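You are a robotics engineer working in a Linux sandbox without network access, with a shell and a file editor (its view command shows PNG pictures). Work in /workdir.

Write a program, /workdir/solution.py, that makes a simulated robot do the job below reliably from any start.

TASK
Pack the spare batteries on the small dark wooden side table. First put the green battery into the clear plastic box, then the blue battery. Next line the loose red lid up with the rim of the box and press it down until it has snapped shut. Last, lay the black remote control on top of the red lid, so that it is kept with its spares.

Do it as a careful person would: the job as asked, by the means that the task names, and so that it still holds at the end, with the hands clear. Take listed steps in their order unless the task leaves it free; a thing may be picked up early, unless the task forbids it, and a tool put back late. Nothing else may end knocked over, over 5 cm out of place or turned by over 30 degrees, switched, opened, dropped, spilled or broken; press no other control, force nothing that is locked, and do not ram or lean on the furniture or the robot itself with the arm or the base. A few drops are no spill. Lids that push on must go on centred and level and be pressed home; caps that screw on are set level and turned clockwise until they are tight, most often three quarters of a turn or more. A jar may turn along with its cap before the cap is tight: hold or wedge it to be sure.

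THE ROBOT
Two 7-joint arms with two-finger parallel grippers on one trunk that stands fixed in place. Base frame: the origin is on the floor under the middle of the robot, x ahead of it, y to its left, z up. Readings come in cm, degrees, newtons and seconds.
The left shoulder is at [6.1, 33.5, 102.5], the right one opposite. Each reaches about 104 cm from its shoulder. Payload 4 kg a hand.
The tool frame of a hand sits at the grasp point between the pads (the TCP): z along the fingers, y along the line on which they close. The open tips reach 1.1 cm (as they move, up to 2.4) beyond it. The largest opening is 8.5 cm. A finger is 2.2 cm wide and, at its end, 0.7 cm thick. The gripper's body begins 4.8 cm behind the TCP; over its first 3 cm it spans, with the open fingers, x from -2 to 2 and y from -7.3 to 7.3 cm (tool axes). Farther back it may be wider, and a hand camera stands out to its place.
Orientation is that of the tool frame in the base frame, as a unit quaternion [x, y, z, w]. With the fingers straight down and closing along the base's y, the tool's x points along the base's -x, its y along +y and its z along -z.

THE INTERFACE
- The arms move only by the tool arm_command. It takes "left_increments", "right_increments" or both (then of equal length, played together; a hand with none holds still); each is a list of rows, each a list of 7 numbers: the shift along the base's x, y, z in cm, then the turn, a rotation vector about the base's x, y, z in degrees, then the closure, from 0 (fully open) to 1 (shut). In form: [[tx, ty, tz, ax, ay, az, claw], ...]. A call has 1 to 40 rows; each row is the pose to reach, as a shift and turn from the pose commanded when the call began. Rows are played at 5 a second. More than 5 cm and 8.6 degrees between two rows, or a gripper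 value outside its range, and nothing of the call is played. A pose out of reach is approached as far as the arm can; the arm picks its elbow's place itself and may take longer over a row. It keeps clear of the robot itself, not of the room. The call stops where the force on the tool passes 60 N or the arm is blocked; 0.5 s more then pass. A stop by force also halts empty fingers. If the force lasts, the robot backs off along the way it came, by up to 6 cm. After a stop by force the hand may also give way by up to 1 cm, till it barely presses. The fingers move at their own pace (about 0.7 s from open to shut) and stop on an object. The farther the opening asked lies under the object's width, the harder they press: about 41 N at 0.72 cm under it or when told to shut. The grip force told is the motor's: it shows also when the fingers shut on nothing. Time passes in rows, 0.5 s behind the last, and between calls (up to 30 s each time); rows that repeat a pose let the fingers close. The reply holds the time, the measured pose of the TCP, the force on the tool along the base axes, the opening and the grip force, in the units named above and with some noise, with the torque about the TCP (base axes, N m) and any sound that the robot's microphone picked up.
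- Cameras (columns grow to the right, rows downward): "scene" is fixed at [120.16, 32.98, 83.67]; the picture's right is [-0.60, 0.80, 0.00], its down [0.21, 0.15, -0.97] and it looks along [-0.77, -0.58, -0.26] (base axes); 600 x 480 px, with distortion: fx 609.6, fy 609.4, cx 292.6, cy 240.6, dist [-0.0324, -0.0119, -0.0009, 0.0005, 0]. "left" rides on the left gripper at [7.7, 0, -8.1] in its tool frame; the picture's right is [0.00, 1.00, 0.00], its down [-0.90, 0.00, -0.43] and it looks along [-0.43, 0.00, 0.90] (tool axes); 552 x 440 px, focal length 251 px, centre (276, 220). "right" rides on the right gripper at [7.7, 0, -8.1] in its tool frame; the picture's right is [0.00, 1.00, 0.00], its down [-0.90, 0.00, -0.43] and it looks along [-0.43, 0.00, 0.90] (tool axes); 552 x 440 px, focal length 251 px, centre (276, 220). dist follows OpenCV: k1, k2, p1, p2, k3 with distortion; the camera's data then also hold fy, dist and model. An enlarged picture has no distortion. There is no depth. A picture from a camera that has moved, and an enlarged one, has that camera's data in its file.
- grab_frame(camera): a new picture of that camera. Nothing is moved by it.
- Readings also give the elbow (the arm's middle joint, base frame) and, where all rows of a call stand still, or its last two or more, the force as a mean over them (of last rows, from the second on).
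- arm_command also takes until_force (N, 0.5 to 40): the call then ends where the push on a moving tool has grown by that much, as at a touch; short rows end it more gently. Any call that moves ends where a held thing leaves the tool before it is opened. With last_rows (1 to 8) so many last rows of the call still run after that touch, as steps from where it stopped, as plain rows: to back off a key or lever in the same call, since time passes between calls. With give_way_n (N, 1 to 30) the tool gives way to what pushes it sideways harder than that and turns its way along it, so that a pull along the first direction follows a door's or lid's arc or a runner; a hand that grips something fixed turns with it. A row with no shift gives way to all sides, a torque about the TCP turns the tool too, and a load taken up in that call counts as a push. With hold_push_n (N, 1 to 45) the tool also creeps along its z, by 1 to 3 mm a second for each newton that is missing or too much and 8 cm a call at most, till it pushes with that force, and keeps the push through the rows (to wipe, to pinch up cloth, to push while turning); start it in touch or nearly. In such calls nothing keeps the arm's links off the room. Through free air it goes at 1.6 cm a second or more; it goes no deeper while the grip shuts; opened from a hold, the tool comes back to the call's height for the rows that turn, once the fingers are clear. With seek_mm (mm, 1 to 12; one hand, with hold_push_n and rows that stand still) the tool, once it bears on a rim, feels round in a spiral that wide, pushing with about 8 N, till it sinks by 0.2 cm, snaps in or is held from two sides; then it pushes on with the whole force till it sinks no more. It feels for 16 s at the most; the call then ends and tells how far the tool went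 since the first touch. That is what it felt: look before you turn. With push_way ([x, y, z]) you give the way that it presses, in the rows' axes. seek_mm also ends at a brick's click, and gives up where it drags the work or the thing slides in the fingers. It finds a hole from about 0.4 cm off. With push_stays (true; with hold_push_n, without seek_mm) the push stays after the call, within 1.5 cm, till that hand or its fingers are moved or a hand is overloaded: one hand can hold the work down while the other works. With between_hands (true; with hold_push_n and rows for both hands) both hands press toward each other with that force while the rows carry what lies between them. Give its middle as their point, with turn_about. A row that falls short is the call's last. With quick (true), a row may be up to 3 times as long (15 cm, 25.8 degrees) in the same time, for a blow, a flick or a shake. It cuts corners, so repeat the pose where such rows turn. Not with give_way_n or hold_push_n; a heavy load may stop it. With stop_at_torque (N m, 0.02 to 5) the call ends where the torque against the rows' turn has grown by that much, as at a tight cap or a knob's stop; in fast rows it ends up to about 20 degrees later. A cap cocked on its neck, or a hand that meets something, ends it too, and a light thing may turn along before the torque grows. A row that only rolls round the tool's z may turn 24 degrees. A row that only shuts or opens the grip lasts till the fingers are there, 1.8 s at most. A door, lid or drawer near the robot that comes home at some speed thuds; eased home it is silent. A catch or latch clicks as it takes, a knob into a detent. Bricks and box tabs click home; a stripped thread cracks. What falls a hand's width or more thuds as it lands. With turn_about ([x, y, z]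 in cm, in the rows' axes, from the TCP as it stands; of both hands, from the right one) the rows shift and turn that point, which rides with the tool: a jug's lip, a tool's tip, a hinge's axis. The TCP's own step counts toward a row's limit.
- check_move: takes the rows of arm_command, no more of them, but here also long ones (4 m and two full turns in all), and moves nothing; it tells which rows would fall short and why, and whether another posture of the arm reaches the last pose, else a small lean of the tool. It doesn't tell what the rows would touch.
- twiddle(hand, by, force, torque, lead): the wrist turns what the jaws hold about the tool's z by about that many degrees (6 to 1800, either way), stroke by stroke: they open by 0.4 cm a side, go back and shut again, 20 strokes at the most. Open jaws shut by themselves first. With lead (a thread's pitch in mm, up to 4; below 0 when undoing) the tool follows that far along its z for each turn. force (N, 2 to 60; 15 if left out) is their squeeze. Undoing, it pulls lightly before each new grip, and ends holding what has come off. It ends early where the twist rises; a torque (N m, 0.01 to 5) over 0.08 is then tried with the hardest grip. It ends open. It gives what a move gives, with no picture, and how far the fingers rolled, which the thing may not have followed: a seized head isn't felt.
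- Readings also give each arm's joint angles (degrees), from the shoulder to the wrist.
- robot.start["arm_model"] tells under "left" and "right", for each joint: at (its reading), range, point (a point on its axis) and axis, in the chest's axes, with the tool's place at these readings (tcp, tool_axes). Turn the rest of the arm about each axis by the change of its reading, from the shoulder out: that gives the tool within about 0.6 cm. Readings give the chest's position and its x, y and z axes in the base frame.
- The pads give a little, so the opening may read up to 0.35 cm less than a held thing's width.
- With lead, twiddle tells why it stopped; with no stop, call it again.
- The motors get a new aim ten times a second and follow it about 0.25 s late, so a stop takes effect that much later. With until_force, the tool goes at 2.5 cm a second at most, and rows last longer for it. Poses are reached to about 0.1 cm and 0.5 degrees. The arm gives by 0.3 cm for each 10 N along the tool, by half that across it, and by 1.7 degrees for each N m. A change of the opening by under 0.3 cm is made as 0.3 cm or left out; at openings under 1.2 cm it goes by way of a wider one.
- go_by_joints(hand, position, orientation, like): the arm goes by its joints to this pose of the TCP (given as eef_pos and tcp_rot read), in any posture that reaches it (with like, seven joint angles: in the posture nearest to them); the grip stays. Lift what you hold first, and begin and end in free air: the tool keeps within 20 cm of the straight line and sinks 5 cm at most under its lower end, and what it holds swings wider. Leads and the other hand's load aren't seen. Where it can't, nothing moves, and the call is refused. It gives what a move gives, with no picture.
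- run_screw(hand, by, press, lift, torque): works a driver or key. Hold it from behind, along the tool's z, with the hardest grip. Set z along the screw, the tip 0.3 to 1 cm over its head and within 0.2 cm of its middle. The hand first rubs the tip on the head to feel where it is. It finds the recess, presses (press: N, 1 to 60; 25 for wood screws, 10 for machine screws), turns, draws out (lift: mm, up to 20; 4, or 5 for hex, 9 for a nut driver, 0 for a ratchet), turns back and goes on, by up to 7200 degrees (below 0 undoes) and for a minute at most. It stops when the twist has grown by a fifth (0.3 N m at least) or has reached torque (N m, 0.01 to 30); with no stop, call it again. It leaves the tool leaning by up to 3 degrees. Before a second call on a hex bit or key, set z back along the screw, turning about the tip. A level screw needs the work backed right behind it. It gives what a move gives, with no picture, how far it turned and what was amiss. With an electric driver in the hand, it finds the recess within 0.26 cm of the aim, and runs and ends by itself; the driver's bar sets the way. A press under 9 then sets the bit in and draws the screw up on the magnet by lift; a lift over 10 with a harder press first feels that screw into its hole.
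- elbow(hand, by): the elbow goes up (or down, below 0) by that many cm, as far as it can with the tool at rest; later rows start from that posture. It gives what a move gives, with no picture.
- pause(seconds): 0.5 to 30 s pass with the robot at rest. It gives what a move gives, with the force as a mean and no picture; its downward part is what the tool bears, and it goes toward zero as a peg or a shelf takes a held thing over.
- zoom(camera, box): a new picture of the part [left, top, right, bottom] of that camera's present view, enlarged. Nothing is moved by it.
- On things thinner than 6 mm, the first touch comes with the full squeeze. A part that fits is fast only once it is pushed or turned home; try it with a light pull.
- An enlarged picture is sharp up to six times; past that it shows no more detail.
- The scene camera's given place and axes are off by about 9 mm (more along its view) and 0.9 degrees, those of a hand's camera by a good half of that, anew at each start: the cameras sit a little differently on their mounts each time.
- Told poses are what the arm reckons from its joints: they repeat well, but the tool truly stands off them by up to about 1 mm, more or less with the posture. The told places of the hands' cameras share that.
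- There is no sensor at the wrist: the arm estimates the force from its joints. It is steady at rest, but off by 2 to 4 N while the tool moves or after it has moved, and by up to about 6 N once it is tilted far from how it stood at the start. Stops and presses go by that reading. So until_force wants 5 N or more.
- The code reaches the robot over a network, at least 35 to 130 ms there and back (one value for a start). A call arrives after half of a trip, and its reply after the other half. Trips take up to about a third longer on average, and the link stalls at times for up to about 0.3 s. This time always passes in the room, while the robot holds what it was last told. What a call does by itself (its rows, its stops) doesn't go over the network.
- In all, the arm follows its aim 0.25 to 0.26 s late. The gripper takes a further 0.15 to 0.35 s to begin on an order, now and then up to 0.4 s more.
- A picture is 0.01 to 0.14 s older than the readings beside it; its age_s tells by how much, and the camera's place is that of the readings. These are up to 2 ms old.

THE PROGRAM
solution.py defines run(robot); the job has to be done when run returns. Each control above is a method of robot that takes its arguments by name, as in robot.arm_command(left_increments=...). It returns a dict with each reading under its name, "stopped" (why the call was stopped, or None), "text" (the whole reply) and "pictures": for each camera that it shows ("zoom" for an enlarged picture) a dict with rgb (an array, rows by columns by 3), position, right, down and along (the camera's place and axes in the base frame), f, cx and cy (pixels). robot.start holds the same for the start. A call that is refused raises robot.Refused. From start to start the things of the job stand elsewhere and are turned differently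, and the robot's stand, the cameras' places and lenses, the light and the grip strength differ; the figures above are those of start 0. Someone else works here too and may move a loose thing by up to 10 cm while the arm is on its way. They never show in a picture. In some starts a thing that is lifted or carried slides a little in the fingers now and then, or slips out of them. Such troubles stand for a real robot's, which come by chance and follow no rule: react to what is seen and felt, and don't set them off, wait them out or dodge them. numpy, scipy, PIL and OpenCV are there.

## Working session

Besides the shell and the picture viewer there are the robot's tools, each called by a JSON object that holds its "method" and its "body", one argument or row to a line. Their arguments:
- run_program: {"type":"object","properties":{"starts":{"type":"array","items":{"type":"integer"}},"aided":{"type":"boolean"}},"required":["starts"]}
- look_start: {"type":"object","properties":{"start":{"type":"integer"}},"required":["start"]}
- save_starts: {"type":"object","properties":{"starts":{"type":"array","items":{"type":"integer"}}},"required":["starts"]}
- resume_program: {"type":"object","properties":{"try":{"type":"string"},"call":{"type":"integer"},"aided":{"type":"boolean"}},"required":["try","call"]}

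Start 0 reads:
time: 0.0
left_eef_pos: [53.73, 8.14, 78.09]
left_tcp_rot: [0.0, 1.0, 0.0, 0.0]
left_contact_force: [0.0, 0.0, 0.0]
left_moment: [0.0, 0.0, 0.0]
left_width: 8.53
left_finger_force: 0.0
left_joint angles: [12.8, 51.0, -25.9, 85.4, 26.5, 49.7, 132.4]
left_elbow: [37.91, 26.41, 129.09]
right_eef_pos: [52.76, -31.38, 77.02]
right_tcp_rot: [0.001, 1.0, 0.0, 0.0]
right_contact_force: [0.0, 0.0, 0.0]
right_moment: [0.0, 0.0, 0.0]
right_width: 8.53
right_finger_force: 0.1
right_joint angles: [-25.5, 52.6, -45.1, 100.6, 48.7, 48.5, 137.0]
right_elbow: [35.59, -47.9, 128.39]
chest position: [0.0, 0.0, 102.5]
chest axes: [[1.0, -0.0002, 0.0], [0.0002, 1.0, 0.0], [0.0, 0.0, 1.0]]
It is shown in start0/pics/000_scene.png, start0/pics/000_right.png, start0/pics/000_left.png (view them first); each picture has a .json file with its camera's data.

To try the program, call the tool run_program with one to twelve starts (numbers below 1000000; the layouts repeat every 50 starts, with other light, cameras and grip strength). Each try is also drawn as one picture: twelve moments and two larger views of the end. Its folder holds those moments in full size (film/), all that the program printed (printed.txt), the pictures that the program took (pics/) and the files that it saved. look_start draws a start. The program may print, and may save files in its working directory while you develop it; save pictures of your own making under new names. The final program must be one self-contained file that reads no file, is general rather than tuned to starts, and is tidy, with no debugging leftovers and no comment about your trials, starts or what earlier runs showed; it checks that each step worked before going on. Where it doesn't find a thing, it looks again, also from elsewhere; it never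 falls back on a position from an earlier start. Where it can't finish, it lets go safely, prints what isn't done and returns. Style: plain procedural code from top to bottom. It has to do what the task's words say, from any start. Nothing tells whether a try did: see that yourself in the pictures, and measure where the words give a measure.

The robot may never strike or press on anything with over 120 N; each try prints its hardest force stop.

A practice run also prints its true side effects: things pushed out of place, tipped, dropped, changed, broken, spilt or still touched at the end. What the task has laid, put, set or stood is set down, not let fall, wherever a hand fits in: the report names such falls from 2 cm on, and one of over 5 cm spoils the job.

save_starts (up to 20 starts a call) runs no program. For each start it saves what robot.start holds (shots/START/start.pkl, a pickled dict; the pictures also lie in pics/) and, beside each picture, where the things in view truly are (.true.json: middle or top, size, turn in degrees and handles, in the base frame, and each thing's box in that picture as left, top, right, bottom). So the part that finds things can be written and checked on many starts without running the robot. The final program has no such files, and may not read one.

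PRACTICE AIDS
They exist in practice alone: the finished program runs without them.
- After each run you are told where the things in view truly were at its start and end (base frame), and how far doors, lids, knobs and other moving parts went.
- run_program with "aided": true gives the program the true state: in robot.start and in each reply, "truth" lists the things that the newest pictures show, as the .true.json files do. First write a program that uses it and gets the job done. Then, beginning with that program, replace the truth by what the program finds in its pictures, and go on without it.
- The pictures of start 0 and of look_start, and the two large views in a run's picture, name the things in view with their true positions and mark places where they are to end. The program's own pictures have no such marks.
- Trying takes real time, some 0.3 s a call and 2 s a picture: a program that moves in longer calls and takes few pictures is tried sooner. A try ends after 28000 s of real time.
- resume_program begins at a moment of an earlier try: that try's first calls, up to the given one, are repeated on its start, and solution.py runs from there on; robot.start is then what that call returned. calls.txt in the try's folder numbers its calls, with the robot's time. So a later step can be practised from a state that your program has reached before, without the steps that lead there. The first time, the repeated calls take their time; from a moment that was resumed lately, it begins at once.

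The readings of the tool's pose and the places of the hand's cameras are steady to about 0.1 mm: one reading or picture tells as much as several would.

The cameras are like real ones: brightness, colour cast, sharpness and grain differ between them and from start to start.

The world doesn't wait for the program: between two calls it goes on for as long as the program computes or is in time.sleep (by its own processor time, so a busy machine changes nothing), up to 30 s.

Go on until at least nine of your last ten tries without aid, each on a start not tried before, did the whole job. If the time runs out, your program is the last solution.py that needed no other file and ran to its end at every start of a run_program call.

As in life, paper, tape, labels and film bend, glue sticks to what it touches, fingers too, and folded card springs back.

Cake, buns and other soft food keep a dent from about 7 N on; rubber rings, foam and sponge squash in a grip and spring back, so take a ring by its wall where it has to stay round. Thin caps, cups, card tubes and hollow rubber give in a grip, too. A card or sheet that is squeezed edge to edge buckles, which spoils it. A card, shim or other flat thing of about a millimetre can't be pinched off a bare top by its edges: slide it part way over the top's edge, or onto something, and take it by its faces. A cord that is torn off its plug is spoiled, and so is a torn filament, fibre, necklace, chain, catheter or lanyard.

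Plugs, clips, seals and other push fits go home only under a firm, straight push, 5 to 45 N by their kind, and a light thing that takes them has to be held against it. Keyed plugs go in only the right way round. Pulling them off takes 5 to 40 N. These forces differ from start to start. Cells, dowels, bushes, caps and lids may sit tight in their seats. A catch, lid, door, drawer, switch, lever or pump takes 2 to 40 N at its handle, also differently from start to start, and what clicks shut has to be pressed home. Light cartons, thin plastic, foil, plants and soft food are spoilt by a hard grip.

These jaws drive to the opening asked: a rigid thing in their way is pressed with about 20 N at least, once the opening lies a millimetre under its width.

```bash
cd /workdir; ls -laR . | head -50; cat start0/pics/*.json
```

```text
.:
total 16
drwxr-xr-x  4 agent agent 4096 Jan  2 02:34 .
drwxr-xr-x 22 root  root  4096 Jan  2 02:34 ..
drwxr-xr-x  2 agent agent 4096 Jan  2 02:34 pics
drwxr-xr-x  3 agent agent 4096 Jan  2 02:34 start0

./pics:
total 8
drwxr-xr-x 2 agent agent 4096 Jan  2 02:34 .
drwxr-xr-x 4 agent agent 4096 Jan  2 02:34 ..

./start0:
total 12
drwxr-xr-x 3 agent agent 4096 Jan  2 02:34 .
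drwxr-xr-x 4 agent agent 4096 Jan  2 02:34 ..
drwxr-xr-x 2 agent agent 4096 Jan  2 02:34 pics

./start0/pics:
total 1380
drwxr-xr-x 2 agent agent   4096 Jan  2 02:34 .
drwxr-xr-x 3 agent agent   4096 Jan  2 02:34 ..
-rw-r--r-- 1 agent agent    191 Jan  1  1970 000_left.json
-rw-r--r-- 1 agent agent 439713 Jan  1  1970 000_left.png
-rw-r--r-- 1 agent agent    191 Jan  1  1970 000_right.json
-rw-r--r-- 1 agent agent 442207 Jan  1  1970 000_right.png
-rw-r--r-- 1 agent agent    275 Jan  1  1970 000_scene.json
-rw-r--r-- 1 agent agent 506300 Jan  1  1970 000_scene.png
{"position": [46.02, 8.07, 86.21], "right": [0.0006, 1.0, 0.0001], "down": [0.9029, -0.0006, 0.4298], "along": [0.4298, -0.0002, -0.9029], "f": 251.1, "cx": 276.0, "cy": 220.0, "age_s": 0.02}{"position": [45.03, -31.48, 85.25], "right": [0.0018, 1.0, -0.0003], "down": [0.903, -0.0014, 0.4297], "along": [0.4297, -0.001, -0.903], "f": 251.1, "cx": 276.0, "cy": 220.0, "age_s": 0.02}{"position": [120.16, 32.98, 83.67], "right": [-0.5987, 0.8009, 0.0], "down": [0.2073, 0.155, -0.9659], "along": [-0.7736, -0.5783, -0.2588], "f": 609.6, "cx": 292.6, "cy": 240.6, "fy": 609.4, "dist": [-0.0324, -0.0119, -0.0009, 0.0005, 0], "model": "radial", "age_s": 0.073}
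```

View /workdir/start0/pics/000_scene.png

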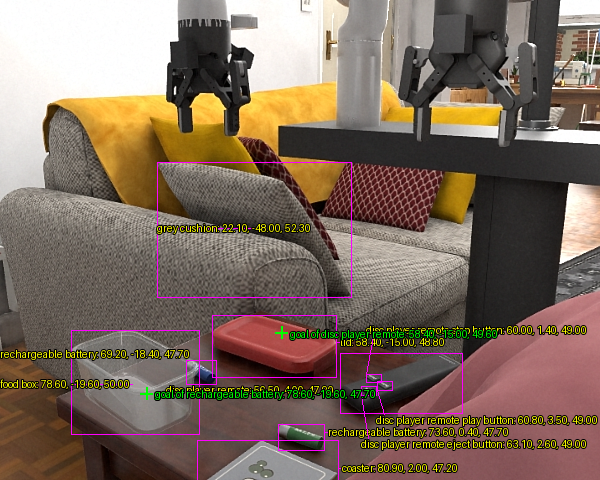

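View /workdir/start0/pics/000_right.png

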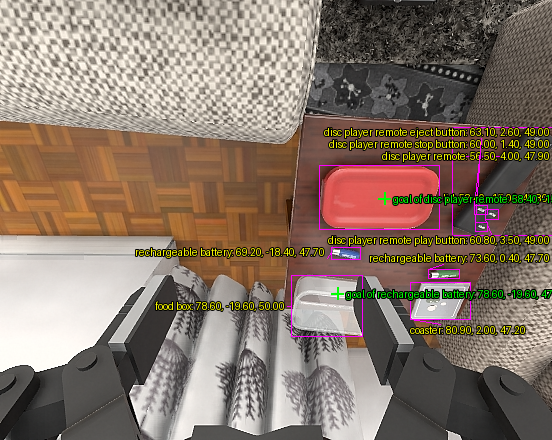

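View /workdir/start0/pics/000_left.png

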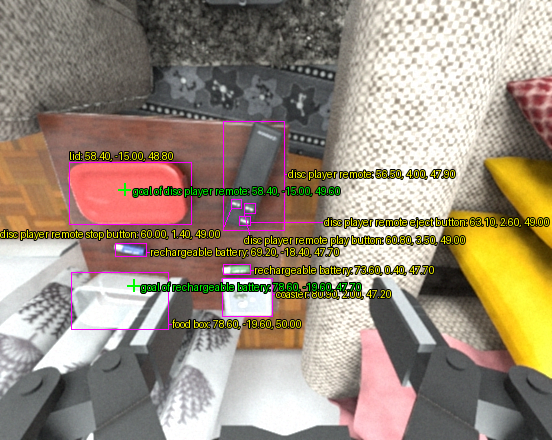

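{"method": "save_starts", "body": {
  "starts": [0,1,2,3,4,5,6,7,8,9,10,11,12,13,14,15,16,17,18,19]
}}

```text
shots/0: start.pkl, pics/000_scene.true.json, pics/000_right.true.json, pics/000_left.true.json
shots/1: start.pkl, pics/000_scene.true.json, pics/000_right.true.json, pics/000_left.true.json
shots/2: start.pkl, pics/000_scene.true.json, pics/000_right.true.json, pics/000_left.true.json
shots/3: start.pkl, pics/000_scene.true.json, pics/000_right.true.json, pics/000_left.true.json
shots/4: start.pkl, pics/000_scene.true.json, pics/000_right.true.json, pics/000_left.true.json
shots/5: start.pkl, pics/000_scene.true.json, pics/000_right.true.json, pics/000_left.true.json
shots/6: start.pkl, pics/000_scene.true.json, pics/000_right.true.json, pics/000_left.true.json
shots/7: start.pkl, pics/000_scene.true.json, pics/000_right.true.json, pics/000_left.true.json
shots/8: start.pkl, pics/000_scene.true.json, pics/000_right.true.json, pics/000_left.true.json
shots/9: start.pkl, pics/000_scene.true.json, pics/000_right.true.json, pics/000_left.true.json
shots/10: start.pkl, pics/000_scene.true.json, pics/000_right.true.json, pics/000_left.true.json
shots/11: start.pkl, pics/000_scene.true.json, pics/000_right.true.json, pics/000_left.true.json
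shots/12: start.pkl, pics/000_scene.true.json, pics/000_right.true.json, pics/000_left.true.json
shots/13: start.pkl, pics/000_scene.true.json, pics/000_right.true.json, pics/000_left.true.json
shots/14: start.pkl, pics/000_scene.true.json, pics/000_right.true.json, pics/000_left.true.json
shots/15: start.pkl, pics/000_scene.true.json, pics/000_right.true.json, pics/000_left.true.json
shots/16: start.pkl, pics/000_scene.true.json, pics/000_right.true.json, pics/000_left.true.json
shots/17: start.pkl, pics/000_scene.true.json, pics/000_right.true.json, pics/000_left.true.json
shots/18: start.pkl, pics/000_scene.true.json, pics/000_right.true.json, pics/000_left.true.json
shots/19: start.pkl, pics/000_scene.true.json, pics/000_right.true.json, pics/000_left.true.json
```

```bash
cd /workdir; nproc; free -g; python3 -c "import cv2,scipy,numpy,sys;print(sys.version,cv2.__version__,scipy.__version__,numpy.__version__)"; pip list 2>/dev/null | head -50
```

```text
2
               total        used        free      shared  buff/cache   available
Mem:               3           0           3           0           0           3
Swap:              0           0           0
3.13.15 (main, Aug  5 2026, 12:25:43) [GCC 15.3.0] 4.12.0 1.16.1 2.3.5
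```

```bash
cd /workdir; ls -R shots/0; cat shots/0/pics/000_scene.true.json; echo; cat shots/0/pics/000_left.true.json; python3 -c "
import pickle
d=pickle.load(open('shots/0/start.pkl','rb'))
for k,v in d.items():
    if k=='pictures':
        for c,p in v.items(): print(c,{a:(b if a!='rgb' else b.shape) for a,b in p.items()})
    else: print(k,repr(v))
"
```

```text
shots/0:
pics
start.pkl

shots/0/pics:
000_left.json
000_left.png
000_left.true.json
000_right.json
000_right.png
000_right.true.json
000_scene.json
000_scene.png
000_scene.true.json
{"time_s": 0.0, "things": [{"name": "rechargeable battery", "centre": [73.6, 0.4, 47.7], "size": [1.4, 5.0, 1.4], "yaw": 5.0, "tilt": 0, "foot_top_z": [47.0, 48.4], "box": [278, 424, 324, 450]}, {"name": "food box", "centre": [78.6, -19.6, 50.0], "size": [16.2, 9.0, 6.1], "yaw": 82.0, "tilt": 0, "foot_top_z": [47.0, 53.1], "box": [71, 330, 199, 434]}, {"name": "rechargeable battery", "centre": [69.2, -18.4, 47.7], "size": [1.4, 5.0, 1.4], "yaw": -13.0, "tilt": 0, "foot_top_z": [47.0, 48.4], "box": [186, 360, 216, 384]}, {"name": "disc player remote", "centre": [56.5, 4.0, 47.9], "size": [4.8, 17.0, 1.8], "yaw": -111.0, "tilt": 0, "foot_top_z": [47.0, 48.8], "box": [340, 353, 462, 413]}, {"name": "lid", "centre": [58.4, -15.0, 48.8], "size": [17.0, 9.8, 1.7], "yaw": -90.0, "tilt": 0, "foot_top_z": [48.0, 49.7], "box": [212, 315, 336, 377]}, {"name": "disc player remote play button", "centre": [60.8, 3.5, 49.0], "handles": [[60.8, 3.5, 49.1]], "moves": "slides", "axis": [0.0, 0.0, -1.0], "now": -0.0, "shut_open": [0.0, 0.2], "box": [377, 381, 392, 390]}, {"name": "disc player remote stop button", "centre": [60.0, 1.4, 49.0], "handles": [[60.0, 1.4, 49.1]], "moves": "slides", "axis": [0.0, 0.0, -1.0], "now": -0.0, "shut_open":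 [0.0, 0.2], "box": [366, 374, 381, 382]}, {"name": "disc player remote eject button", "centre": [63.1, 2.6, 49.0], "handles": [[63.1, 2.6, 49.1]], "moves": "slides", "axis": [0.0, 0.0, -1.0], "now": -0.0, "shut_open": [0.0, 0.2], "box": [361, 386, 376, 395]}, {"name": "coaster", "centre": [80.9, 2.0, 47.2], "size": [9.5, 9.5, 0.5], "yaw": -90.0, "tilt": 0, "foot_top_z": [47.0, 47.5], "box": [197, 440, 338, 491]}, {"name": "grey cushion", "centre": [22.1, -48.0, 52.3], "corners": [[34.5, -32.4, 66.0], [12.9, -30.4, 38.6], [10.0, -64.4, 39.1], [31.1, -66.8, 65.6]], "top_z": 66.2, "box": [157, 162, 351, 297]}]}
{"time_s": 0.0, "things": [{"name": "rechargeable battery", "centre": [73.6, 0.4, 47.7], "size": [1.4, 5.0, 1.4], "yaw": 5.0, "tilt": 0, "foot_top_z": [47.0, 48.4], "box": [223, 264, 250, 274]}, {"name": "food box", "centre": [78.6, -19.6, 50.0], "size": [16.2, 9.0, 6.1], "yaw": 82.0, "tilt": 0, "foot_top_z": [47.0, 53.1], "box": [71, 272, 168, 329]}, {"name": "rechargeable battery", "centre": [69.2, -18.4, 47.7], "size": [1.4, 5.0, 1.4], "yaw": -13.0, "tilt": 0, "foot_top_z": [47.0, 48.4], "box": [115, 243, 146, 256]}, {"name": "disc player remote", "centre": [56.5, 4.0, 47.9], "size": [4.8, 17.0, 1.8], "yaw": -111.0, "tilt": 0, "foot_top_z": [47.0, 48.8], "box": [223, 121, 284, 230]}, {"name": "lid", "centre": [58.4, -15.0, 48.8], "size": [17.0, 9.8, 1.7], "yaw": -90.0, "tilt": 0, "foot_top_z": [48.0, 49.7], "box": [69, 162, 191, 224]}, {"name": "disc player remote play button", "centre": [60.8, 3.5, 49.0], "handles": [[60.8, 3.5, 49.1]], "moves": "slides", "axis": [0.0, 0.0, -1.0], "now": -0.0, "shut_open": [0.0, 0.2], "box": [244, 203, 255, 213]}, {"name": "disc player remote stop button", "centre": [60.0, 1.4, 49.0], "handles": [[60.0, 1.4, 49.1]], "moves": "slides",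 "axis": [0.0, 0.0, -1.0], "now": -0.0, "shut_open": [0.0, 0.2], "box": [231, 199, 241, 208]}, {"name": "disc player remote eject button", "centre": [63.1, 2.6, 49.0], "handles": [[63.1, 2.6, 49.1]], "moves": "slides", "axis": [0.0, 0.0, -1.0], "now": -0.0, "shut_open": [0.0, 0.2], "box": [239, 216, 250, 225]}, {"name": "coaster", "centre": [80.9, 2.0, 47.2], "size": [9.5, 9.5, 0.5], "yaw": -90.0, "tilt": 0, "foot_top_z": [47.0, 47.5], "box": [222, 278, 272, 316]}, {"name": "grey cushion", "centre": [22.1, -48.0, 52.3], "corners": [[34.5, -32.4, 66.0], [12.9, -30.4, 38.6], [10.0, -64.4, 39.1], [31.1, -66.8, 65.6]], "top_z": 66.2}]}stopped None
text 'time: 0.0\nleft_eef_pos: [53.73, 8.14, 78.09]\nleft_tcp_rot: [0.0, 1.0, 0.0, 0.0]\nleft_contact_force: [0.0, 0.0, 0.0]\nleft_moment: [0.0, 0.0, 0.0]\nleft_width: 8.53\nleft_finger_force: 0.0\nleft_joint angles: [12.8, 51.0, -25.9, 85.4, 26.5, 49.7, 132.4]\nleft_elbow: [37.91, 26.41, 129.09]\nright_eef_pos: [52.76, -31.38, 77.02]\nright_tcp_rot: [0.001, 1.0, 0.0, 0.0]\nright_contact_force: [0.0, 0.0, 0.0]\nright_moment: [0.0, 0.0, 0.0]\nright_width: 8.53\nright_finger_force: 0.1\nright_joint angles: [-25.5, 52.6, -45.1, 100.6, 48.7, 48.5, 137.0]\nright_elbow: [35.59, -47.9, 128.39]\nchest position: [0.0, 0.0, 102.5]\nchest axes: [[1.0, -0.0002, 0.0], [0.0002, 1.0, 0.0], [0.0, 0.0, 1.0]]'
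time 0.0
left_eef_pos [53.73, 8.14, 78.09]
left_tcp_rot [0.0, 1.0, 0.0, 0.0]
left_contact_force [0.0, 0.0, 0.0]
left_moment [0.0, 0.0, 0.0]
left_width 8.53
left_finger_force 0.0
left_joint angles [12.8, 51.0, -25.9, 85.4, 26.5, 49.7, 132.4]
left_elbow [37.91, 26.41, 129.09]
right_eef_pos [52.76, -31.38, 77.02]
right_tcp_rot [0.001, 1.0, 0.0, 0.0]
right_contact_force [0.0, 0.0, 0.0]
right_moment [0.0, 0.0, 0.0]
right_width 8.53
right_finger_force 0.1
right_joint angles [-25.5, 52.6, -45.1, 100.6, 48.7, 48.5, 137.0]
right_elbow [35.59, -47.9, 128.39]
chest position [0.0, 0.0, 102.5]
chest axes [[1.0, -0.0002, 0.0], [0.0002, 1.0, 0.0], [0.0, 0.0, 1.0]]
scene {'position': array([120.16,  32.98,  83.67]), 'right': array([-0.5987,  0.8009,  0.    ]), 'down': array([ 0.2073,  0.155 , -0.9659]), 'along': array([-0.7736, -0.5783, -0.2588]), 'f': 609.6, 'cx': 292.6, 'cy': 240.6, 'fy': 609.4, 'dist': array([-0.0324, -0.0119, -0.0009,  0.0005,  0.    ]), 'model': 'radial', 'age_s': 0.073, 'rgb': (480, 600, 3)}
right {'position': array([ 45.03, -31.48,  85.25]), 'right': array([ 1.8e-03,  1.0e+00, -3.0e-04]), 'down': array([ 0.903 , -0.0014,  0.4297]), 'along': array([ 0.4297, -0.001 , -0.903 ]), 'f': 251.1, 'cx': 276.0, 'cy': 220.0, 'age_s': 0.02, 'rgb': (440, 552, 3)}
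left {'position': array([46.02,  8.07, 86.21]), 'right': array([6.e-04, 1.e+00, 1.e-04]), 'down': array([ 9.029e-01, -6.000e-04,  4.298e-01]), 'along': array([ 4.298e-01, -2.000e-04, -9.029e-01]), 'f': 251.1, 'cx': 276.0, 'cy': 220.0, 'age_s': 0.02, 'rgb': (440, 552, 3)}
arm_model {'left': {'at': [12.77, 51.05, -25.91, 85.39, 26.51, 49.68, 132.37], 'range': [[-175.0, 175.0], [-126.0, 126.0], [-175.0, 175.0], [2.0, 145.0], [-175.0, 175.0], [-117.0, 117.0], [-175.0, 175.0]], 'point': [[6.0, 33.0, -12.84], [6.12, 33.52, 0.0], [22.22, 30.53, 13.23], [37.87, 26.39, 26.67], [48.3, 14.13, 13.41], [53.74, 8.16, 6.56], [53.74, 8.15, -10.19]], 'axis': [[0.0, 0.0, -1.0], [0.221, 0.9753, 0.0], [0.7585, -0.1719, 0.6287], [0.4667, 0.8165, -0.3399], [0.5144, -0.5632, -0.6467], [0.7388, 0.674, 0.0007], [0.0008, 0.0001, -1.0]], 'slides': [False, False, False, False, False, False, False], 'tcp': [53.75, 8.15, -24.39], 'tool_axes': [[-1.0, 0.0, -0.0008], [0.0, 1.0, 0.0001], [0.0008, 0.0001, -1.0]]}, 'right': {'at': [-25.54, 52.56, -45.14, 100.6, 48.75, 48.51, 137.03], 'range': [[-175.0, 175.0], [-126.0, 126.0], [-175.0, 175.0], [2.0, 145.0], [-175.0, 175.0], [-117.0, 117.0], [-175.0, 175.0]], 'point': [[6.0, -33.0, -12.84], [5.77, -33.49, 0.0], [20.57, -41.26, 12.79], [35.58, -47.94, 25.94], [46.97, -36.79, 12.49], [52.77, -31.38, 5.47], [52.77, -31.37, -11.27]], 'axis': [[0.0, 0.0, 1.0], [0.4312, 0.9023, 0.0], [-0.7164, 0.3424, -0.6079], [-0.0847, 0.8222, 0.5629], [-0.5489, -0.5099, 0.6623], [-0.681, 0.7323, -0.0007], [-0.0006, 0.0003, 1.0]], 'slides': [False, False, False, False, False, False, False], 'tcp': [52.78, -31.37, -25.48], 'tool_axes': [[-1.0, 0.0008, -0.0006], [0.0008, 1.0, -0.0003], [0.0006, -0.0003, -1.0]]}}
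```

{"method": "save_starts", "body": {
  "starts": [20,21,22,23,24,25,26,27,28,29]
}}

```text
shots/20: start.pkl, pics/000_scene.true.json, pics/000_right.true.json, pics/000_left.true.json
shots/21: start.pkl, pics/000_scene.true.json, pics/000_right.true.json, pics/000_left.true.json
shots/22: start.pkl, pics/000_scene.true.json, pics/000_right.true.json, pics/000_left.true.json
shots/23: start.pkl, pics/000_scene.true.json, pics/000_right.true.json, pics/000_left.true.json
shots/24: start.pkl, pics/000_scene.true.json, pics/000_right.true.json, pics/000_left.true.json
shots/25: start.pkl, pics/000_scene.true.json, pics/000_right.true.json, pics/000_left.true.json
shots/26: start.pkl, pics/000_scene.true.json, pics/000_right.true.json, pics/000_left.true.json
shots/27: start.pkl, pics/000_scene.true.json, pics/000_right.true.json, pics/000_left.true.json
shots/28: start.pkl, pics/000_scene.true.json, pics/000_right.true.json, pics/000_left.true.json
shots/29: start.pkl, pics/000_scene.true.json, pics/000_right.true.json, pics/000_left.true.json
```

```bash
cd /workdir; cat > summ.py <<'E'
import json,pickle,glob,sys
for s in range(50):
    try: d=pickle.load(open(f'shots/{s}/start.pkl','rb'))
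    except: continue
    T={}
    for c in ['scene','left','right']:
        for t in json.load(open(f'shots/{s}/pics/000_{c}.true.json'))['things']:
            T[(t['name'],tuple(t['centre']))]=t
    print('==',s,d['left_eef_pos'],d['right_eef_pos'],d['pictures']['scene']['position'], d['chest position'])
    for k,t in sorted(T.items()):
        if 'button' in t['name'] : continue
        print('   ',t['name'],t['centre'],t.get('size'),t.get('yaw'),t.get('tilt'),t.get('foot_top_z'))
E
python3 summ.py
```

```text
== 0 [53.73, 8.14, 78.09] [52.76, -31.38, 77.02] [120.16  32.98  83.67] [0.0, 0.0, 102.5]
    coaster [80.9, 2.0, 47.2] [9.5, 9.5, 0.5] -90.0 0 [47.0, 47.5]
    disc player remote [56.5, 4.0, 47.9] [4.8, 17.0, 1.8] -111.0 0 [47.0, 48.8]
    food box [78.6, -19.6, 50.0] [16.2, 9.0, 6.1] 82.0 0 [47.0, 53.1]
    grey cushion [22.1, -48.0, 52.3] None None None None
    lid [58.4, -15.0, 48.8] [17.0, 9.8, 1.7] -90.0 0 [48.0, 49.7]
    rechargeable battery [69.2, -18.4, 47.7] [1.4, 5.0, 1.4] -13.0 0 [47.0, 48.4]
    rechargeable battery [73.6, 0.4, 47.7] [1.4, 5.0, 1.4] 5.0 0 [47.0, 48.4]
== 1 [53.72, 8.58, 74.83] [59.98, -43.09, 85.16] [ 28.36 -88.65  82.23] [0.01, 0.0, 102.49]
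    coaster [72.0, -6.2, 47.2] [9.5, 9.5, 0.5] -90.0 0 [47.0, 47.5]
    disc player remote [53.0, -5.2, 47.9] [4.8, 17.0, 1.8] -90.0 0 [47.0, 48.8]
    food box [69.9, -26.2, 50.0] [16.2, 9.0, 6.1] 37.0 0 [47.0, 53.1]
    lid [49.5, -23.2, 48.8] [17.0, 9.8, 1.7] -90.0 0 [48.0, 49.7]
    rechargeable battery [61.0, -11.2, 47.7] [1.4, 5.0, 1.4] -90.0 0 [47.0, 48.4]
    rechargeable battery [66.2, 0.7, 47.7] [1.4, 5.0, 1.4] 96.0 0 [47.0, 48.4]
== 2 [58.72, 13.3, 74.33] [51.02, -35.11, 75.09] [ 28.49 -81.07  84.49] [-0.01, -0.01, 102.49]
    coaster [72.0, -0.6, 47.2] [9.5, 9.5, 0.5] -90.0 0 [47.0, 47.5]
    disc player remote [53.0, 0.4, 47.9] [4.8, 17.0, 1.8] -90.0 0 [47.0, 48.8]
    food box [66.7, -20.0, 50.0] [16.2, 9.0, 6.1] 104.0 0 [47.0, 53.1]
    grey cushion [17.1, -53.0, 52.3] None None None None
    lid [49.5, -17.6, 48.8] [17.0, 9.8, 1.7] -90.0 0 [48.0, 49.7]
    rechargeable battery [61.0, -5.6, 47.7] [1.4, 5.0, 1.4] -90.0 0 [47.0, 48.4]
    rechargeable battery [64.5, 1.4, 47.7] [1.4, 5.0, 1.4] 0.0 0 [47.0, 48.4]
== 3 [59.47, 19.98, 85.16] [46.57, -27.91, 83.88] [135.06  25.25  91.81] [-0.0, 0.0, 102.49]
    disc player remote [66.8, 3.0, 47.9] [4.8, 17.0, 1.8] -90.0 0 [47.0, 48.8]
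    food box [79.0, -19.8, 50.0] [16.2, 9.0, 6.1] -148.0 0 [47.0, 53.1]
    grey cushion [27.1, -48.0, 52.3] None None None None
    lid [63.3, -15.0, 48.8] [17.0, 9.8, 1.7] -90.0 0 [48.0, 49.7]
    rechargeable battery [72.4, -5.5, 47.7] [1.4, 5.0, 1.4] 55.0 0 [47.0, 48.4]
    rechargeable battery [78.3, 4.0, 47.7] [1.4, 5.0, 1.4] 0.0 0 [47.0, 48.4]
== 4 [52.22, 15.07, 76.52] [49.53, -22.31, 78.73] [120.55  30.24  78.96] [-0.0, -0.01, 102.47]
    coaster [75.2, 2.0, 47.2] [9.5, 9.5, 0.5] -90.0 0 [47.0, 47.5]
    disc player remote [51.3, 5.1, 47.9] [4.8, 17.0, 1.8] -97.0 0 [47.0, 48.8]
    food box [70.4, -15.5, 50.0] [16.2, 9.0, 6.1] -101.0 0 [47.0, 53.1]
    lid [52.7, -15.0, 48.8] [17.0, 9.8, 1.7] -90.0 0 [48.0, 49.7]
    rechargeable battery [56.3, -2.6, 47.7] [1.4, 5.0, 1.4] 60.0 0 [47.0, 48.4]
    rechargeable battery [65.9, 5.8, 47.7] [1.4, 5.0, 1.4] -54.0 0 [47.0, 48.4]
== 5 [52.0, 15.65, 76.13] [52.06, -30.9, 82.47] [ 30.25 -79.4   95.71] [-0.01, -0.01, 102.48]
    disc player remote [56.6, 0.2, 47.9] [4.8, 17.0, 1.8] -5.0 0 [47.0, 48.8]
    food box [82.0, -21.9, 50.0] [16.2, 9.0, 6.1] 75.0 0 [47.0, 53.1]
    grey cushion [27.1, -48.0, 52.3] None None None None
    lid [59.5, -19.5, 48.3] [17.0, 9.8, 1.7] -90.0 4 [47.0, 49.7]
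    rechargeable battery [68.6, -6.6, 47.7] [1.4, 5.0, 1.4] 37.0 0 [47.0, 48.4]
    rechargeable battery [77.8, 5.6, 47.7] [1.4, 5.0, 1.4] 88.0 0 [47.0, 48.4]
== 6 [54.17, 4.74, 80.7] [54.6, -45.48, 76.65] [108.93  26.46  95.32] [0.0, -0.02, 102.47]
    coaster [76.4, -3.0, 47.2] [9.5, 9.5, 0.5] -90.0 0 [47.0, 47.5]
    disc player remote [57.4, -2.0, 47.9] [4.8, 17.0, 1.8] -90.0 0 [47.0, 48.8]
    food box [68.7, -26.3, 50.0] [16.2, 9.0, 6.1] -174.0 0 [47.0, 53.1]
    lid [53.9, -20.0, 48.8] [17.0, 9.8, 1.7] -90.0 0 [48.0, 49.7]
    rechargeable battery [65.4, -8.0, 47.7] [1.4, 5.0, 1.4] -90.0 0 [47.0, 48.4]
    rechargeable battery [68.9, -1.0, 47.7] [1.4, 5.0, 1.4] 0.0 0 [47.0, 48.4]
== 7 [53.46, 9.4, 78.12] [53.9, -39.6, 79.83] [123.83  -0.62  89.8 ] [0.01, 0.01, 102.48]
    coaster [77.0, -2.5, 47.2] [9.5, 9.5, 0.5] -90.0 0 [47.0, 47.5]
    disc player remote [58.6, 4.2, 47.9] [4.8, 17.0, 1.8] 90.0 0 [47.0, 48.8]
    food box [69.0, -19.5, 50.0] [16.2, 9.0, 6.1] -90.0 0 [47.0, 53.1]
    grey cushion [22.1, -48.0, 52.3] None None None None
    lid [54.5, -19.6, 48.3] [17.0, 9.8, 1.7] -90.0 4 [47.0, 49.7]
    rechargeable battery [58.5, -8.0, 47.7] [1.4, 5.0, 1.4] -77.0 0 [47.0, 48.4]
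    rechargeable battery [61.4, -1.6, 47.7] [1.4, 5.0, 1.4] 91.0 0 [47.0, 48.4]
== 8 [61.39, 12.75, 84.75] [45.02, -30.46, 75.44] [24.35 59.86 91.69] [0.0, 0.02, 102.49]
    coaster [72.0, -6.5, 47.2] [9.5, 9.5, 0.5] -90.0 0 [47.0, 47.5]
    disc player remote [52.8, -1.5, 47.9] [4.8, 17.0, 1.8] 99.0 0 [47.0, 48.8]
    food box [69.5, -25.5, 50.0] [16.2, 9.0, 6.1] -108.0 0 [47.0, 53.1]
    grey cushion [17.1, -53.0, 52.3] None None None None
    lid [49.5, -23.5, 48.8] [17.0, 9.8, 1.7] -90.0 0 [48.0, 49.7]
    rechargeable battery [61.0, -11.5, 47.7] [1.4, 5.0, 1.4] -90.0 0 [47.0, 48.4]
    rechargeable battery [64.5, -4.5, 47.7] [1.4, 5.0, 1.4] 0.0 0 [47.0, 48.4]
== 9 [60.65, 10.24, 84.73] [60.4, -43.08, 77.24] [105.03  35.93  95.26] [-0.0, 0.02, 102.48]
    coaster [77.0, -1.7, 47.2] [9.5, 9.5, 0.5] -90.0 0 [47.0, 47.5]
    disc player remote [53.7, 0.1, 47.9] [4.8, 17.0, 1.8] -136.0 0 [47.0, 48.8]
    food box [72.2, -22.7, 50.0] [16.2, 9.0, 6.1] -15.0 0 [47.0, 53.1]
    lid [54.5, -18.7, 48.8] [17.0, 9.8, 1.7] -90.0 0 [48.0, 49.7]
    rechargeable battery [65.6, -7.9, 47.7] [1.4, 5.0, 1.4] -78.0 0 [47.0, 48.4]
    rechargeable battery [67.9, 5.4, 47.7] [1.4, 5.0, 1.4] -79.0 0 [47.0, 48.4]
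== 10 [53.78, 7.92, 75.58] [57.54, -46.07, 80.6] [129.1   -1.06  86.4 ] [0.0, -0.02, 102.48]
    coaster [77.0, -8.1, 47.2] [9.5, 9.5, 0.5] -90.0 0 [47.0, 47.5]
    disc player remote [55.9, -1.7, 47.9] [4.8, 17.0, 1.8] 38.0 0 [47.0, 48.8]
    food box [71.0, -27.0, 50.0] [16.2, 9.0, 6.1] -164.0 0 [47.0, 53.1]
    lid [54.5, -25.1, 48.3] [17.0, 9.8, 1.7] -90.0 4 [46.9, 49.7]
    rechargeable battery [64.0, -13.3, 47.7] [1.4, 5.0, 1.4] -87.0 0 [47.0, 48.4]
    rechargeable battery [69.0, 0.6, 47.7] [1.4, 5.0, 1.4] -138.0 0 [47.0, 48.4]
== 11 [57.44, 16.04, 75.11] [50.94, -34.02, 80.7] [28.33 60.69 96.75] [-0.0, -0.01, 102.48]
    coaster [72.0, -4.3, 47.2] [9.5, 9.5, 0.5] -90.0 0 [47.0, 47.5]
    disc player remote [49.4, 1.9, 47.9] [4.8, 17.0, 1.8] -8.0 0 [47.0, 48.8]
    food box [65.7, -21.3, 50.0] [16.2, 9.0, 6.1] -62.0 0 [47.0, 53.1]
    lid [49.5, -21.3, 48.3] [17.0, 9.8, 1.7] -90.0 4 [46.8, 49.7]
    rechargeable battery [58.2, -4.8, 47.7] [1.4, 5.0, 1.4] 170.0 0 [47.0, 48.4]
    rechargeable battery [72.6, 4.8, 47.7] [1.4, 5.0, 1.4] 39.0 0 [47.0, 48.4]
== 12 [61.58, 12.05, 83.52] [56.99, -41.96, 77.73] [103.4   42.09  89.94] [0.01, -0.0, 102.49]
    coaster [72.0, -1.2, 47.2] [9.5, 9.5, 0.5] -90.0 0 [47.0, 47.5]
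    disc player remote [52.1, 4.6, 47.9] [4.8, 17.0, 1.8] -109.0 0 [47.0, 48.8]
    food box [69.7, -21.8, 50.0] [16.2, 9.0, 6.1] 26.0 0 [47.0, 53.1]
    lid [49.5, -18.2, 48.8] [17.0, 9.8, 1.7] -90.0 0 [48.0, 49.7]
    rechargeable battery [55.7, -6.0, 47.7] [1.4, 5.0, 1.4] 106.0 0 [47.0, 48.4]
    rechargeable battery [64.5, 0.8, 47.7] [1.4, 5.0, 1.4] 0.0 0 [47.0, 48.4]
== 13 [62.77, 18.1, 83.64] [45.56, -37.8, 76.83] [130.64  21.77  88.48] [-0.0, -0.02, 102.48]
    disc player remote [60.6, -1.9, 47.9] [4.8, 17.0, 1.8] 100.0 0 [47.0, 48.8]
    food box [77.0, -22.4, 50.0] [16.2, 9.0, 6.1] -139.0 0 [47.0, 53.1]
    grey cushion [22.1, -53.0, 52.3] None None None None
    lid [59.0, -20.0, 48.8] [17.0, 9.8, 1.7] -90.0 0 [48.0, 49.7]
    rechargeable battery [70.5, -8.0, 47.7] [1.4, 5.0, 1.4] -90.0 0 [47.0, 48.4]
    rechargeable battery [74.0, -1.0, 47.7] [1.4, 5.0, 1.4] 0.0 0 [47.0, 48.4]
== 14 [51.96, 15.99, 76.04] [45.7, -29.42, 83.28] [21.77 63.15 81.1 ] [-0.02, 0.01, 102.48]
    coaster [77.0, 4.4, 47.2] [9.5, 9.5, 0.5] -90.0 0 [47.0, 47.5]
    disc player remote [58.0, 5.4, 47.9] [4.8, 17.0, 1.8] -90.0 0 [47.0, 48.8]
    food box [74.5, -20.7, 50.0] [16.2, 9.0, 6.1] 116.0 0 [47.0, 53.1]
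    grey cushion [22.1, -48.0, 52.3] None None None None
    lid [54.5, -12.6, 48.8] [17.0, 9.8, 1.7] -90.0 0 [48.0, 49.7]
    rechargeable battery [58.4, -0.4, 47.7] [1.4, 5.0, 1.4] 130.0 0 [47.0, 48.4]
    rechargeable battery [69.5, 6.4, 47.7] [1.4, 5.0, 1.4] 0.0 0 [47.0, 48.4]
== 15 [61.68, 11.36, 85.05] [61.69, -43.79, 82.02] [82.73 52.66 89.69] [-0.01, 0.02, 102.46]
    coaster [80.6, 2.0, 47.2] [9.5, 9.5, 0.5] -90.0 0 [47.0, 47.5]
    disc player remote [61.6, 3.0, 47.9] [4.8, 17.0, 1.8] -90.0 0 [47.0, 48.8]
    food box [72.0, -17.5, 50.0] [16.2, 9.0, 6.1] 85.0 0 [47.0, 53.1]
    lid [58.1, -15.0, 48.8] [17.0, 9.8, 1.7] -90.0 0 [48.0, 49.7]
    rechargeable battery [69.6, -3.0, 47.7] [1.4, 5.0, 1.4] -90.0 0 [47.0, 48.4]
    rechargeable battery [73.1, 4.0, 47.7] [1.4, 5.0, 1.4] 0.0 0 [47.0, 48.4]
== 16 [61.14, 13.98, 82.92] [63.18, -37.2, 82.92] [120.26  22.06  77.49] [0.0, -0.01, 102.49]
    coaster [73.4, 2.0, 47.2] [9.5, 9.5, 0.5] -90.0 0 [47.0, 47.5]
    disc player remote [54.4, 3.0, 47.9] [4.8, 17.0, 1.8] -90.0 0 [47.0, 48.8]
    food box [68.7, -16.8, 50.0] [16.2, 9.0, 6.1] -143.0 0 [47.0, 53.1]
    lid [50.9, -15.0, 48.8] [17.0, 9.8, 1.7] -90.0 0 [48.0, 49.7]
    rechargeable battery [58.8, -3.3, 47.7] [1.4, 5.0, 1.4] 19.0 0 [47.0, 48.4]
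    rechargeable battery [65.9, 4.0, 47.7] [1.4, 5.0, 1.4] 0.0 0 [47.0, 48.4]
== 17 [60.12, 17.54, 85.14] [58.44, -48.66, 82.81] [134.82  -1.77  89.15] [-0.0, -0.01, 102.48]
    disc player remote [56.3, -2.1, 47.9] [4.8, 17.0, 1.8] -57.0 0 [47.0, 48.8]
    food box [74.8, -22.9, 50.0] [16.2, 9.0, 6.1] 3.0 0 [47.0, 53.1]
    lid [54.5, -20.5, 48.3] [17.0, 9.8, 1.7] -90.0 4 [46.9, 49.7]
    rechargeable battery [66.4, -13.0, 47.7] [1.4, 5.0, 1.4] 148.0 0 [47.0, 48.4]
    rechargeable battery [68.5, 4.8, 47.7] [1.4, 5.0, 1.4] 37.0 0 [47.0, 48.4]
== 18 [60.4, 14.41, 85.2] [51.91, -34.26, 82.92] [ 81.01 -81.63  96.04] [-0.01, 0.0, 102.47]
    disc player remote [60.7, 3.3, 47.9] [4.8, 17.0, 1.8] -73.0 0 [47.0, 48.8]
    food box [81.9, -20.7, 50.0] [16.2, 9.0, 6.1] 109.0 0 [47.0, 53.1]
    grey cushion [27.1, -48.0, 52.3] None None None None
    lid [63.6, -15.0, 48.8] [17.0, 9.8, 1.7] -90.0 0 [48.0, 49.7]
    rechargeable battery [74.1, -0.4, 47.7] [1.4, 5.0, 1.4] -33.0 0 [47.0, 48.4]
    rechargeable battery [78.6, 4.0, 47.7] [1.4, 5.0, 1.4] 0.0 0 [47.0, 48.4]
== 19 [53.94, 6.3, 81.14] [57.51, -47.05, 77.13] [123.39   4.16  85.73] [-0.0, -0.02, 102.47]
    coaster [77.0, -6.6, 47.2] [9.5, 9.5, 0.5] -90.0 0 [47.0, 47.5]
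    disc player remote [58.4, -2.3, 47.9] [4.8, 17.0, 1.8] -54.0 0 [47.0, 48.8]
    food box [68.4, -26.8, 50.0] [16.2, 9.0, 6.1] 81.0 0 [47.0, 53.1]
    grey cushion [22.1, -53.0, 52.3] None None None None
    lid [54.5, -23.6, 48.8] [17.0, 9.8, 1.7] -90.0 0 [48.0, 49.7]
    rechargeable battery [63.7, -13.6, 47.7] [1.4, 5.0, 1.4] -115.0 0 [47.0, 48.4]
    rechargeable battery [69.5, -4.6, 47.7] [1.4, 5.0, 1.4] 0.0 0 [47.0, 48.4]
== 20 [50.69, 19.66, 81.06] [46.53, -28.19, 82.79] [140.85  -0.81  87.33] [-0.0, 0.02, 102.47]
    disc player remote [66.8, 3.0, 47.9] [4.8, 17.0, 1.8] -90.0 0 [47.0, 48.8]
    food box [80.4, -18.3, 50.0] [16.2, 9.0, 6.1] 109.0 0 [47.0, 53.1]
    grey cushion [27.1, -48.0, 52.3] None None None None
    lid [63.3, -15.0, 48.8] [17.0, 9.8, 1.7] -90.0 0 [48.0, 49.7]
    rechargeable battery [74.8, -3.0, 47.7] [1.4, 5.0, 1.4] -90.0 0 [47.0, 48.4]
    rechargeable battery [78.3, 4.0, 47.7] [1.4, 5.0, 1.4] 0.0 0 [47.0, 48.4]
== 21 [53.95, 6.23, 80.5] [49.06, -38.04, 79.18] [ 79.09 -84.41  91.84] [0.0, 0.0, 102.48]
    coaster [78.7, -3.0, 47.2] [9.5, 9.5, 0.5] -90.0 0 [47.0, 47.5]
    disc player remote [59.7, -2.0, 47.9] [4.8, 17.0, 1.8] -90.0 0 [47.0, 48.8]
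    food box [74.4, -18.8, 50.0] [16.2, 9.0, 6.1] 24.0 0 [47.0, 53.1]
    grey cushion [27.1, -53.0, 52.3] None None None None
    lid [56.2, -20.0, 48.8] [17.0, 9.8, 1.7] -90.0 0 [48.0, 49.7]
    rechargeable battery [67.1, -30.9, 47.7] [1.4, 5.0, 1.4] 150.0 0 [47.0, 48.4]
    rechargeable battery [71.2, -1.0, 47.7] [1.4, 5.0, 1.4] 0.0 0 [47.0, 48.4]
== 22 [53.07, 11.72, 75.85] [52.77, -44.05, 77.4] [113.95  28.12  95.03] [-0.0, -0.0, 102.47]
    coaster [77.0, -4.2, 47.2] [9.5, 9.5, 0.5] -90.0 0 [47.0, 47.5]
    disc player remote [54.3, 0.2, 47.9] [4.8, 17.0, 1.8] -10.0 0 [47.0, 48.8]
    food box [75.5, -21.3, 50.0] [16.2, 9.0, 6.1] 70.0 0 [47.0, 53.1]
    grey cushion [22.1, -48.0, 52.3] None None None None
    lid [54.5, -21.2, 48.3] [17.0, 9.8, 1.7] -90.0 4 [46.8, 49.7]
    rechargeable battery [66.0, -9.2, 47.7] [1.4, 5.0, 1.4] -90.0 0 [47.0, 48.4]
    rechargeable battery [69.5, -2.2, 47.7] [1.4, 5.0, 1.4] 0.0 0 [47.0, 48.4]
== 23 [61.22, 13.64, 83.77] [45.7, -29.4, 75.92] [115.42  39.59  97.01] [0.01, -0.0, 102.47]
    coaster [77.0, -6.4, 47.2] [9.5, 9.5, 0.5] -90.0 0 [47.0, 47.5]
    disc player remote [57.0, -2.1, 47.9] [4.8, 17.0, 1.8] -12.0 0 [47.0, 48.8]
    food box [77.4, -23.9, 50.0] [16.2, 9.0, 6.1] 71.0 0 [47.0, 53.1]
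    grey cushion [22.1, -53.0, 52.3] None None None None
    lid [54.5, -23.4, 48.8] [17.0, 9.8, 1.7] -90.0 0 [48.0, 49.7]
    rechargeable battery [62.7, -30.6, 47.7] [1.4, 5.0, 1.4] -16.0 0 [47.0, 48.4]
    rechargeable battery [68.5, -1.4, 47.7] [1.4, 5.0, 1.4] 137.0 0 [47.0, 48.4]
== 24 [61.0, 14.48, 82.96] [56.63, -45.42, 76.35] [93.73 49.85 94.45] [-0.0, -0.01, 102.49]
    coaster [73.5, 2.0, 47.2] [9.5, 9.5, 0.5] -90.0 0 [47.0, 47.5]
    disc player remote [54.5, 3.0, 47.9] [4.8, 17.0, 1.8] -90.0 0 [47.0, 48.8]
    food box [79.0, -21.4, 50.0] [16.2, 9.0, 6.1] -99.0 0 [47.0, 53.1]
    grey cushion [22.1, -48.0, 52.3] None None None None
    lid [51.0, -15.0, 48.8] [17.0, 9.8, 1.7] -90.0 0 [48.0, 49.7]
    rechargeable battery [60.0, -13.0, 47.7] [1.4, 5.0, 1.4] -87.0 0 [47.0, 48.4]
    rechargeable battery [66.3, 6.0, 47.7] [1.4, 5.0, 1.4] 168.0 0 [47.0, 48.4]
== 25 [60.26, 17.41, 85.16] [50.83, -31.83, 75.55] [39.15 64.2  79.76] [-0.0, 0.01, 102.48]
    coaster [75.7, 2.0, 47.2] [9.5, 9.5, 0.5] -90.0 0 [47.0, 47.5]
    disc player remote [56.7, 3.0, 47.9] [4.8, 17.0, 1.8] -90.0 0 [47.0, 48.8]
    food box [71.7, -10.6, 50.0] [16.2, 9.0, 6.1] 156.0 0 [47.0, 53.1]
    grey cushion [17.1, -48.0, 52.3] None None None None
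    lid [53.2, -15.0, 48.8] [17.0, 9.8, 1.7] -90.0 0 [48.0, 49.7]
    rechargeable battery [60.3, -12.0, 47.7] [1.4, 5.0, 1.4] -3.0 0 [47.0, 48.4]
    rechargeable battery [68.2, 4.0, 47.7] [1.4, 5.0, 1.4] 0.0 0 [47.0, 48.4]
== 26 [59.43, 19.91, 85.1] [52.97, -27.69, 80.01] [13.21 97.07 93.69] [0.0, -0.01, 102.46]
    coaster [68.6, 2.0, 47.2] [9.5, 9.5, 0.5] -90.0 0 [47.0, 47.5]
    disc player remote [49.6, 3.0, 47.9] [4.8, 17.0, 1.8] -90.0 0 [47.0, 48.8]
    food box [64.7, -11.3, 50.0] [16.2, 9.0, 6.1] 169.0 0 [47.0, 53.1]
    lid [46.1, -15.0, 48.8] [17.0, 9.8, 1.7] -90.0 0 [48.0, 49.7]
    rechargeable battery [57.6, -3.0, 47.7] [1.4, 5.0, 1.4] -90.0 0 [47.0, 48.4]
    rechargeable battery [61.1, 4.0, 47.7] [1.4, 5.0, 1.4] 0.0 0 [47.0, 48.4]
== 27 [53.83, 7.44, 81.12] [46.36, -34.27, 76.02] [ 54.8  -87.16  89.1 ] [0.01, -0.0, 102.49]
    coaster [77.0, -2.2, 47.2] [9.5, 9.5, 0.5] -90.0 0 [47.0, 47.5]
    disc player remote [53.8, 0.1, 47.9] [4.8, 17.0, 1.8] 162.0 0 [47.0, 48.8]
    food box [69.0, -19.2, 50.0] [16.2, 9.0, 6.1] -90.0 0 [47.0, 53.1]
    grey cushion [22.1, -48.0, 52.3] None None None None
    lid [54.5, -19.2, 48.8] [17.0, 9.8, 1.7] -90.0 0 [48.0, 49.7]
    rechargeable battery [62.6, -4.2, 47.7] [1.4, 5.0, 1.4] 9.0 0 [47.0, 48.4]
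    rechargeable battery [72.8, 6.4, 47.7] [1.4, 5.0, 1.4] 169.0 0 [47.0, 48.4]
== 28 [58.32, 15.04, 74.7] [48.75, -36.98, 79.77] [ 22.24 -79.89  95.25] [-0.01, -0.0, 102.48]
    coaster [72.0, -2.3, 47.2] [9.5, 9.5, 0.5] -90.0 0 [47.0, 47.5]
    disc player remote [48.8, 3.2, 47.9] [4.8, 17.0, 1.8] -14.0 0 [47.0, 48.8]
    food box [68.8, -21.3, 50.0] [16.2, 9.0, 6.1] -67.0 0 [47.0, 53.1]
    grey cushion [17.1, -48.0, 52.3] None None None None
    lid [49.5, -19.5, 48.3] [17.0, 9.8, 1.7] -90.0 4 [47.0, 49.7]
    rechargeable battery [58.1, -2.2, 47.7] [1.4, 5.0, 1.4] 137.0 0 [47.0, 48.4]
    rechargeable battery [74.7, 6.0, 47.7] [1.4, 5.0, 1.4] -101.0 0 [47.0, 48.4]
== 29 [62.13, 10.61, 81.8] [48.77, -24.08, 77.4] [30.41 61.84 84.76] [-0.01, -0.01, 102.48]
    coaster [84.4, 2.0, 47.2] [9.5, 9.5, 0.5] -90.0 0 [47.0, 47.5]
    disc player remote [59.7, 4.4, 47.9] [4.8, 17.0, 1.8] -102.0 0 [47.0, 48.8]
    food box [78.9, -19.3, 50.0] [16.2, 9.0, 6.1] 61.0 0 [47.0, 53.1]
    grey cushion [27.1, -48.0, 52.3] None None None None
    lid [61.9, -15.0, 48.8] [17.0, 9.8, 1.7] -90.0 0 [48.0, 49.7]
    rechargeable battery [66.3, -2.1, 47.7] [1.4, 5.0, 1.4] 81.0 0 [47.0, 48.4]
    rechargeable battery [76.9, 4.0, 47.7] [1.4, 5.0, 1.4] 0.0 0 [47.0, 48.4]
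```

```bash
cd /workdir; cat > mont.py <<'E'
import pickle,sys,numpy as np,cv2
cam=sys.argv[1]; ss=[int(a) for a in sys.argv[3:]]
ims=[]
for s in ss:
    d=pickle.load(open(f'shots/{s}/start.pkl','rb'))
    im=d['pictures'][cam]['rgb'][:,:,::-1].copy()
    im=cv2.resize(im,(552,440))
    cv2.putText(im,str(s),(5,25),0,0.9,(0,255,0),2)
    ims.append(im)
while len(ims)%3: ims.append(ims[0]*0)
cv2.imwrite(sys.argv[2],np.vstack([np.hstack(ims[i:i+3]) for i in range(0,len(ims),3)]))
E
python3 mont.py scene pics/m_scene.png 0 1 2 3 5 7 8 10 11; python3 mont.py left pics/m_left.png 0 1 2 3 5 7 8 10 11; python3 mont.py right pics/m_right.png 0 1 2 3 5 7 8 10 11
```

```text
(no output)
```

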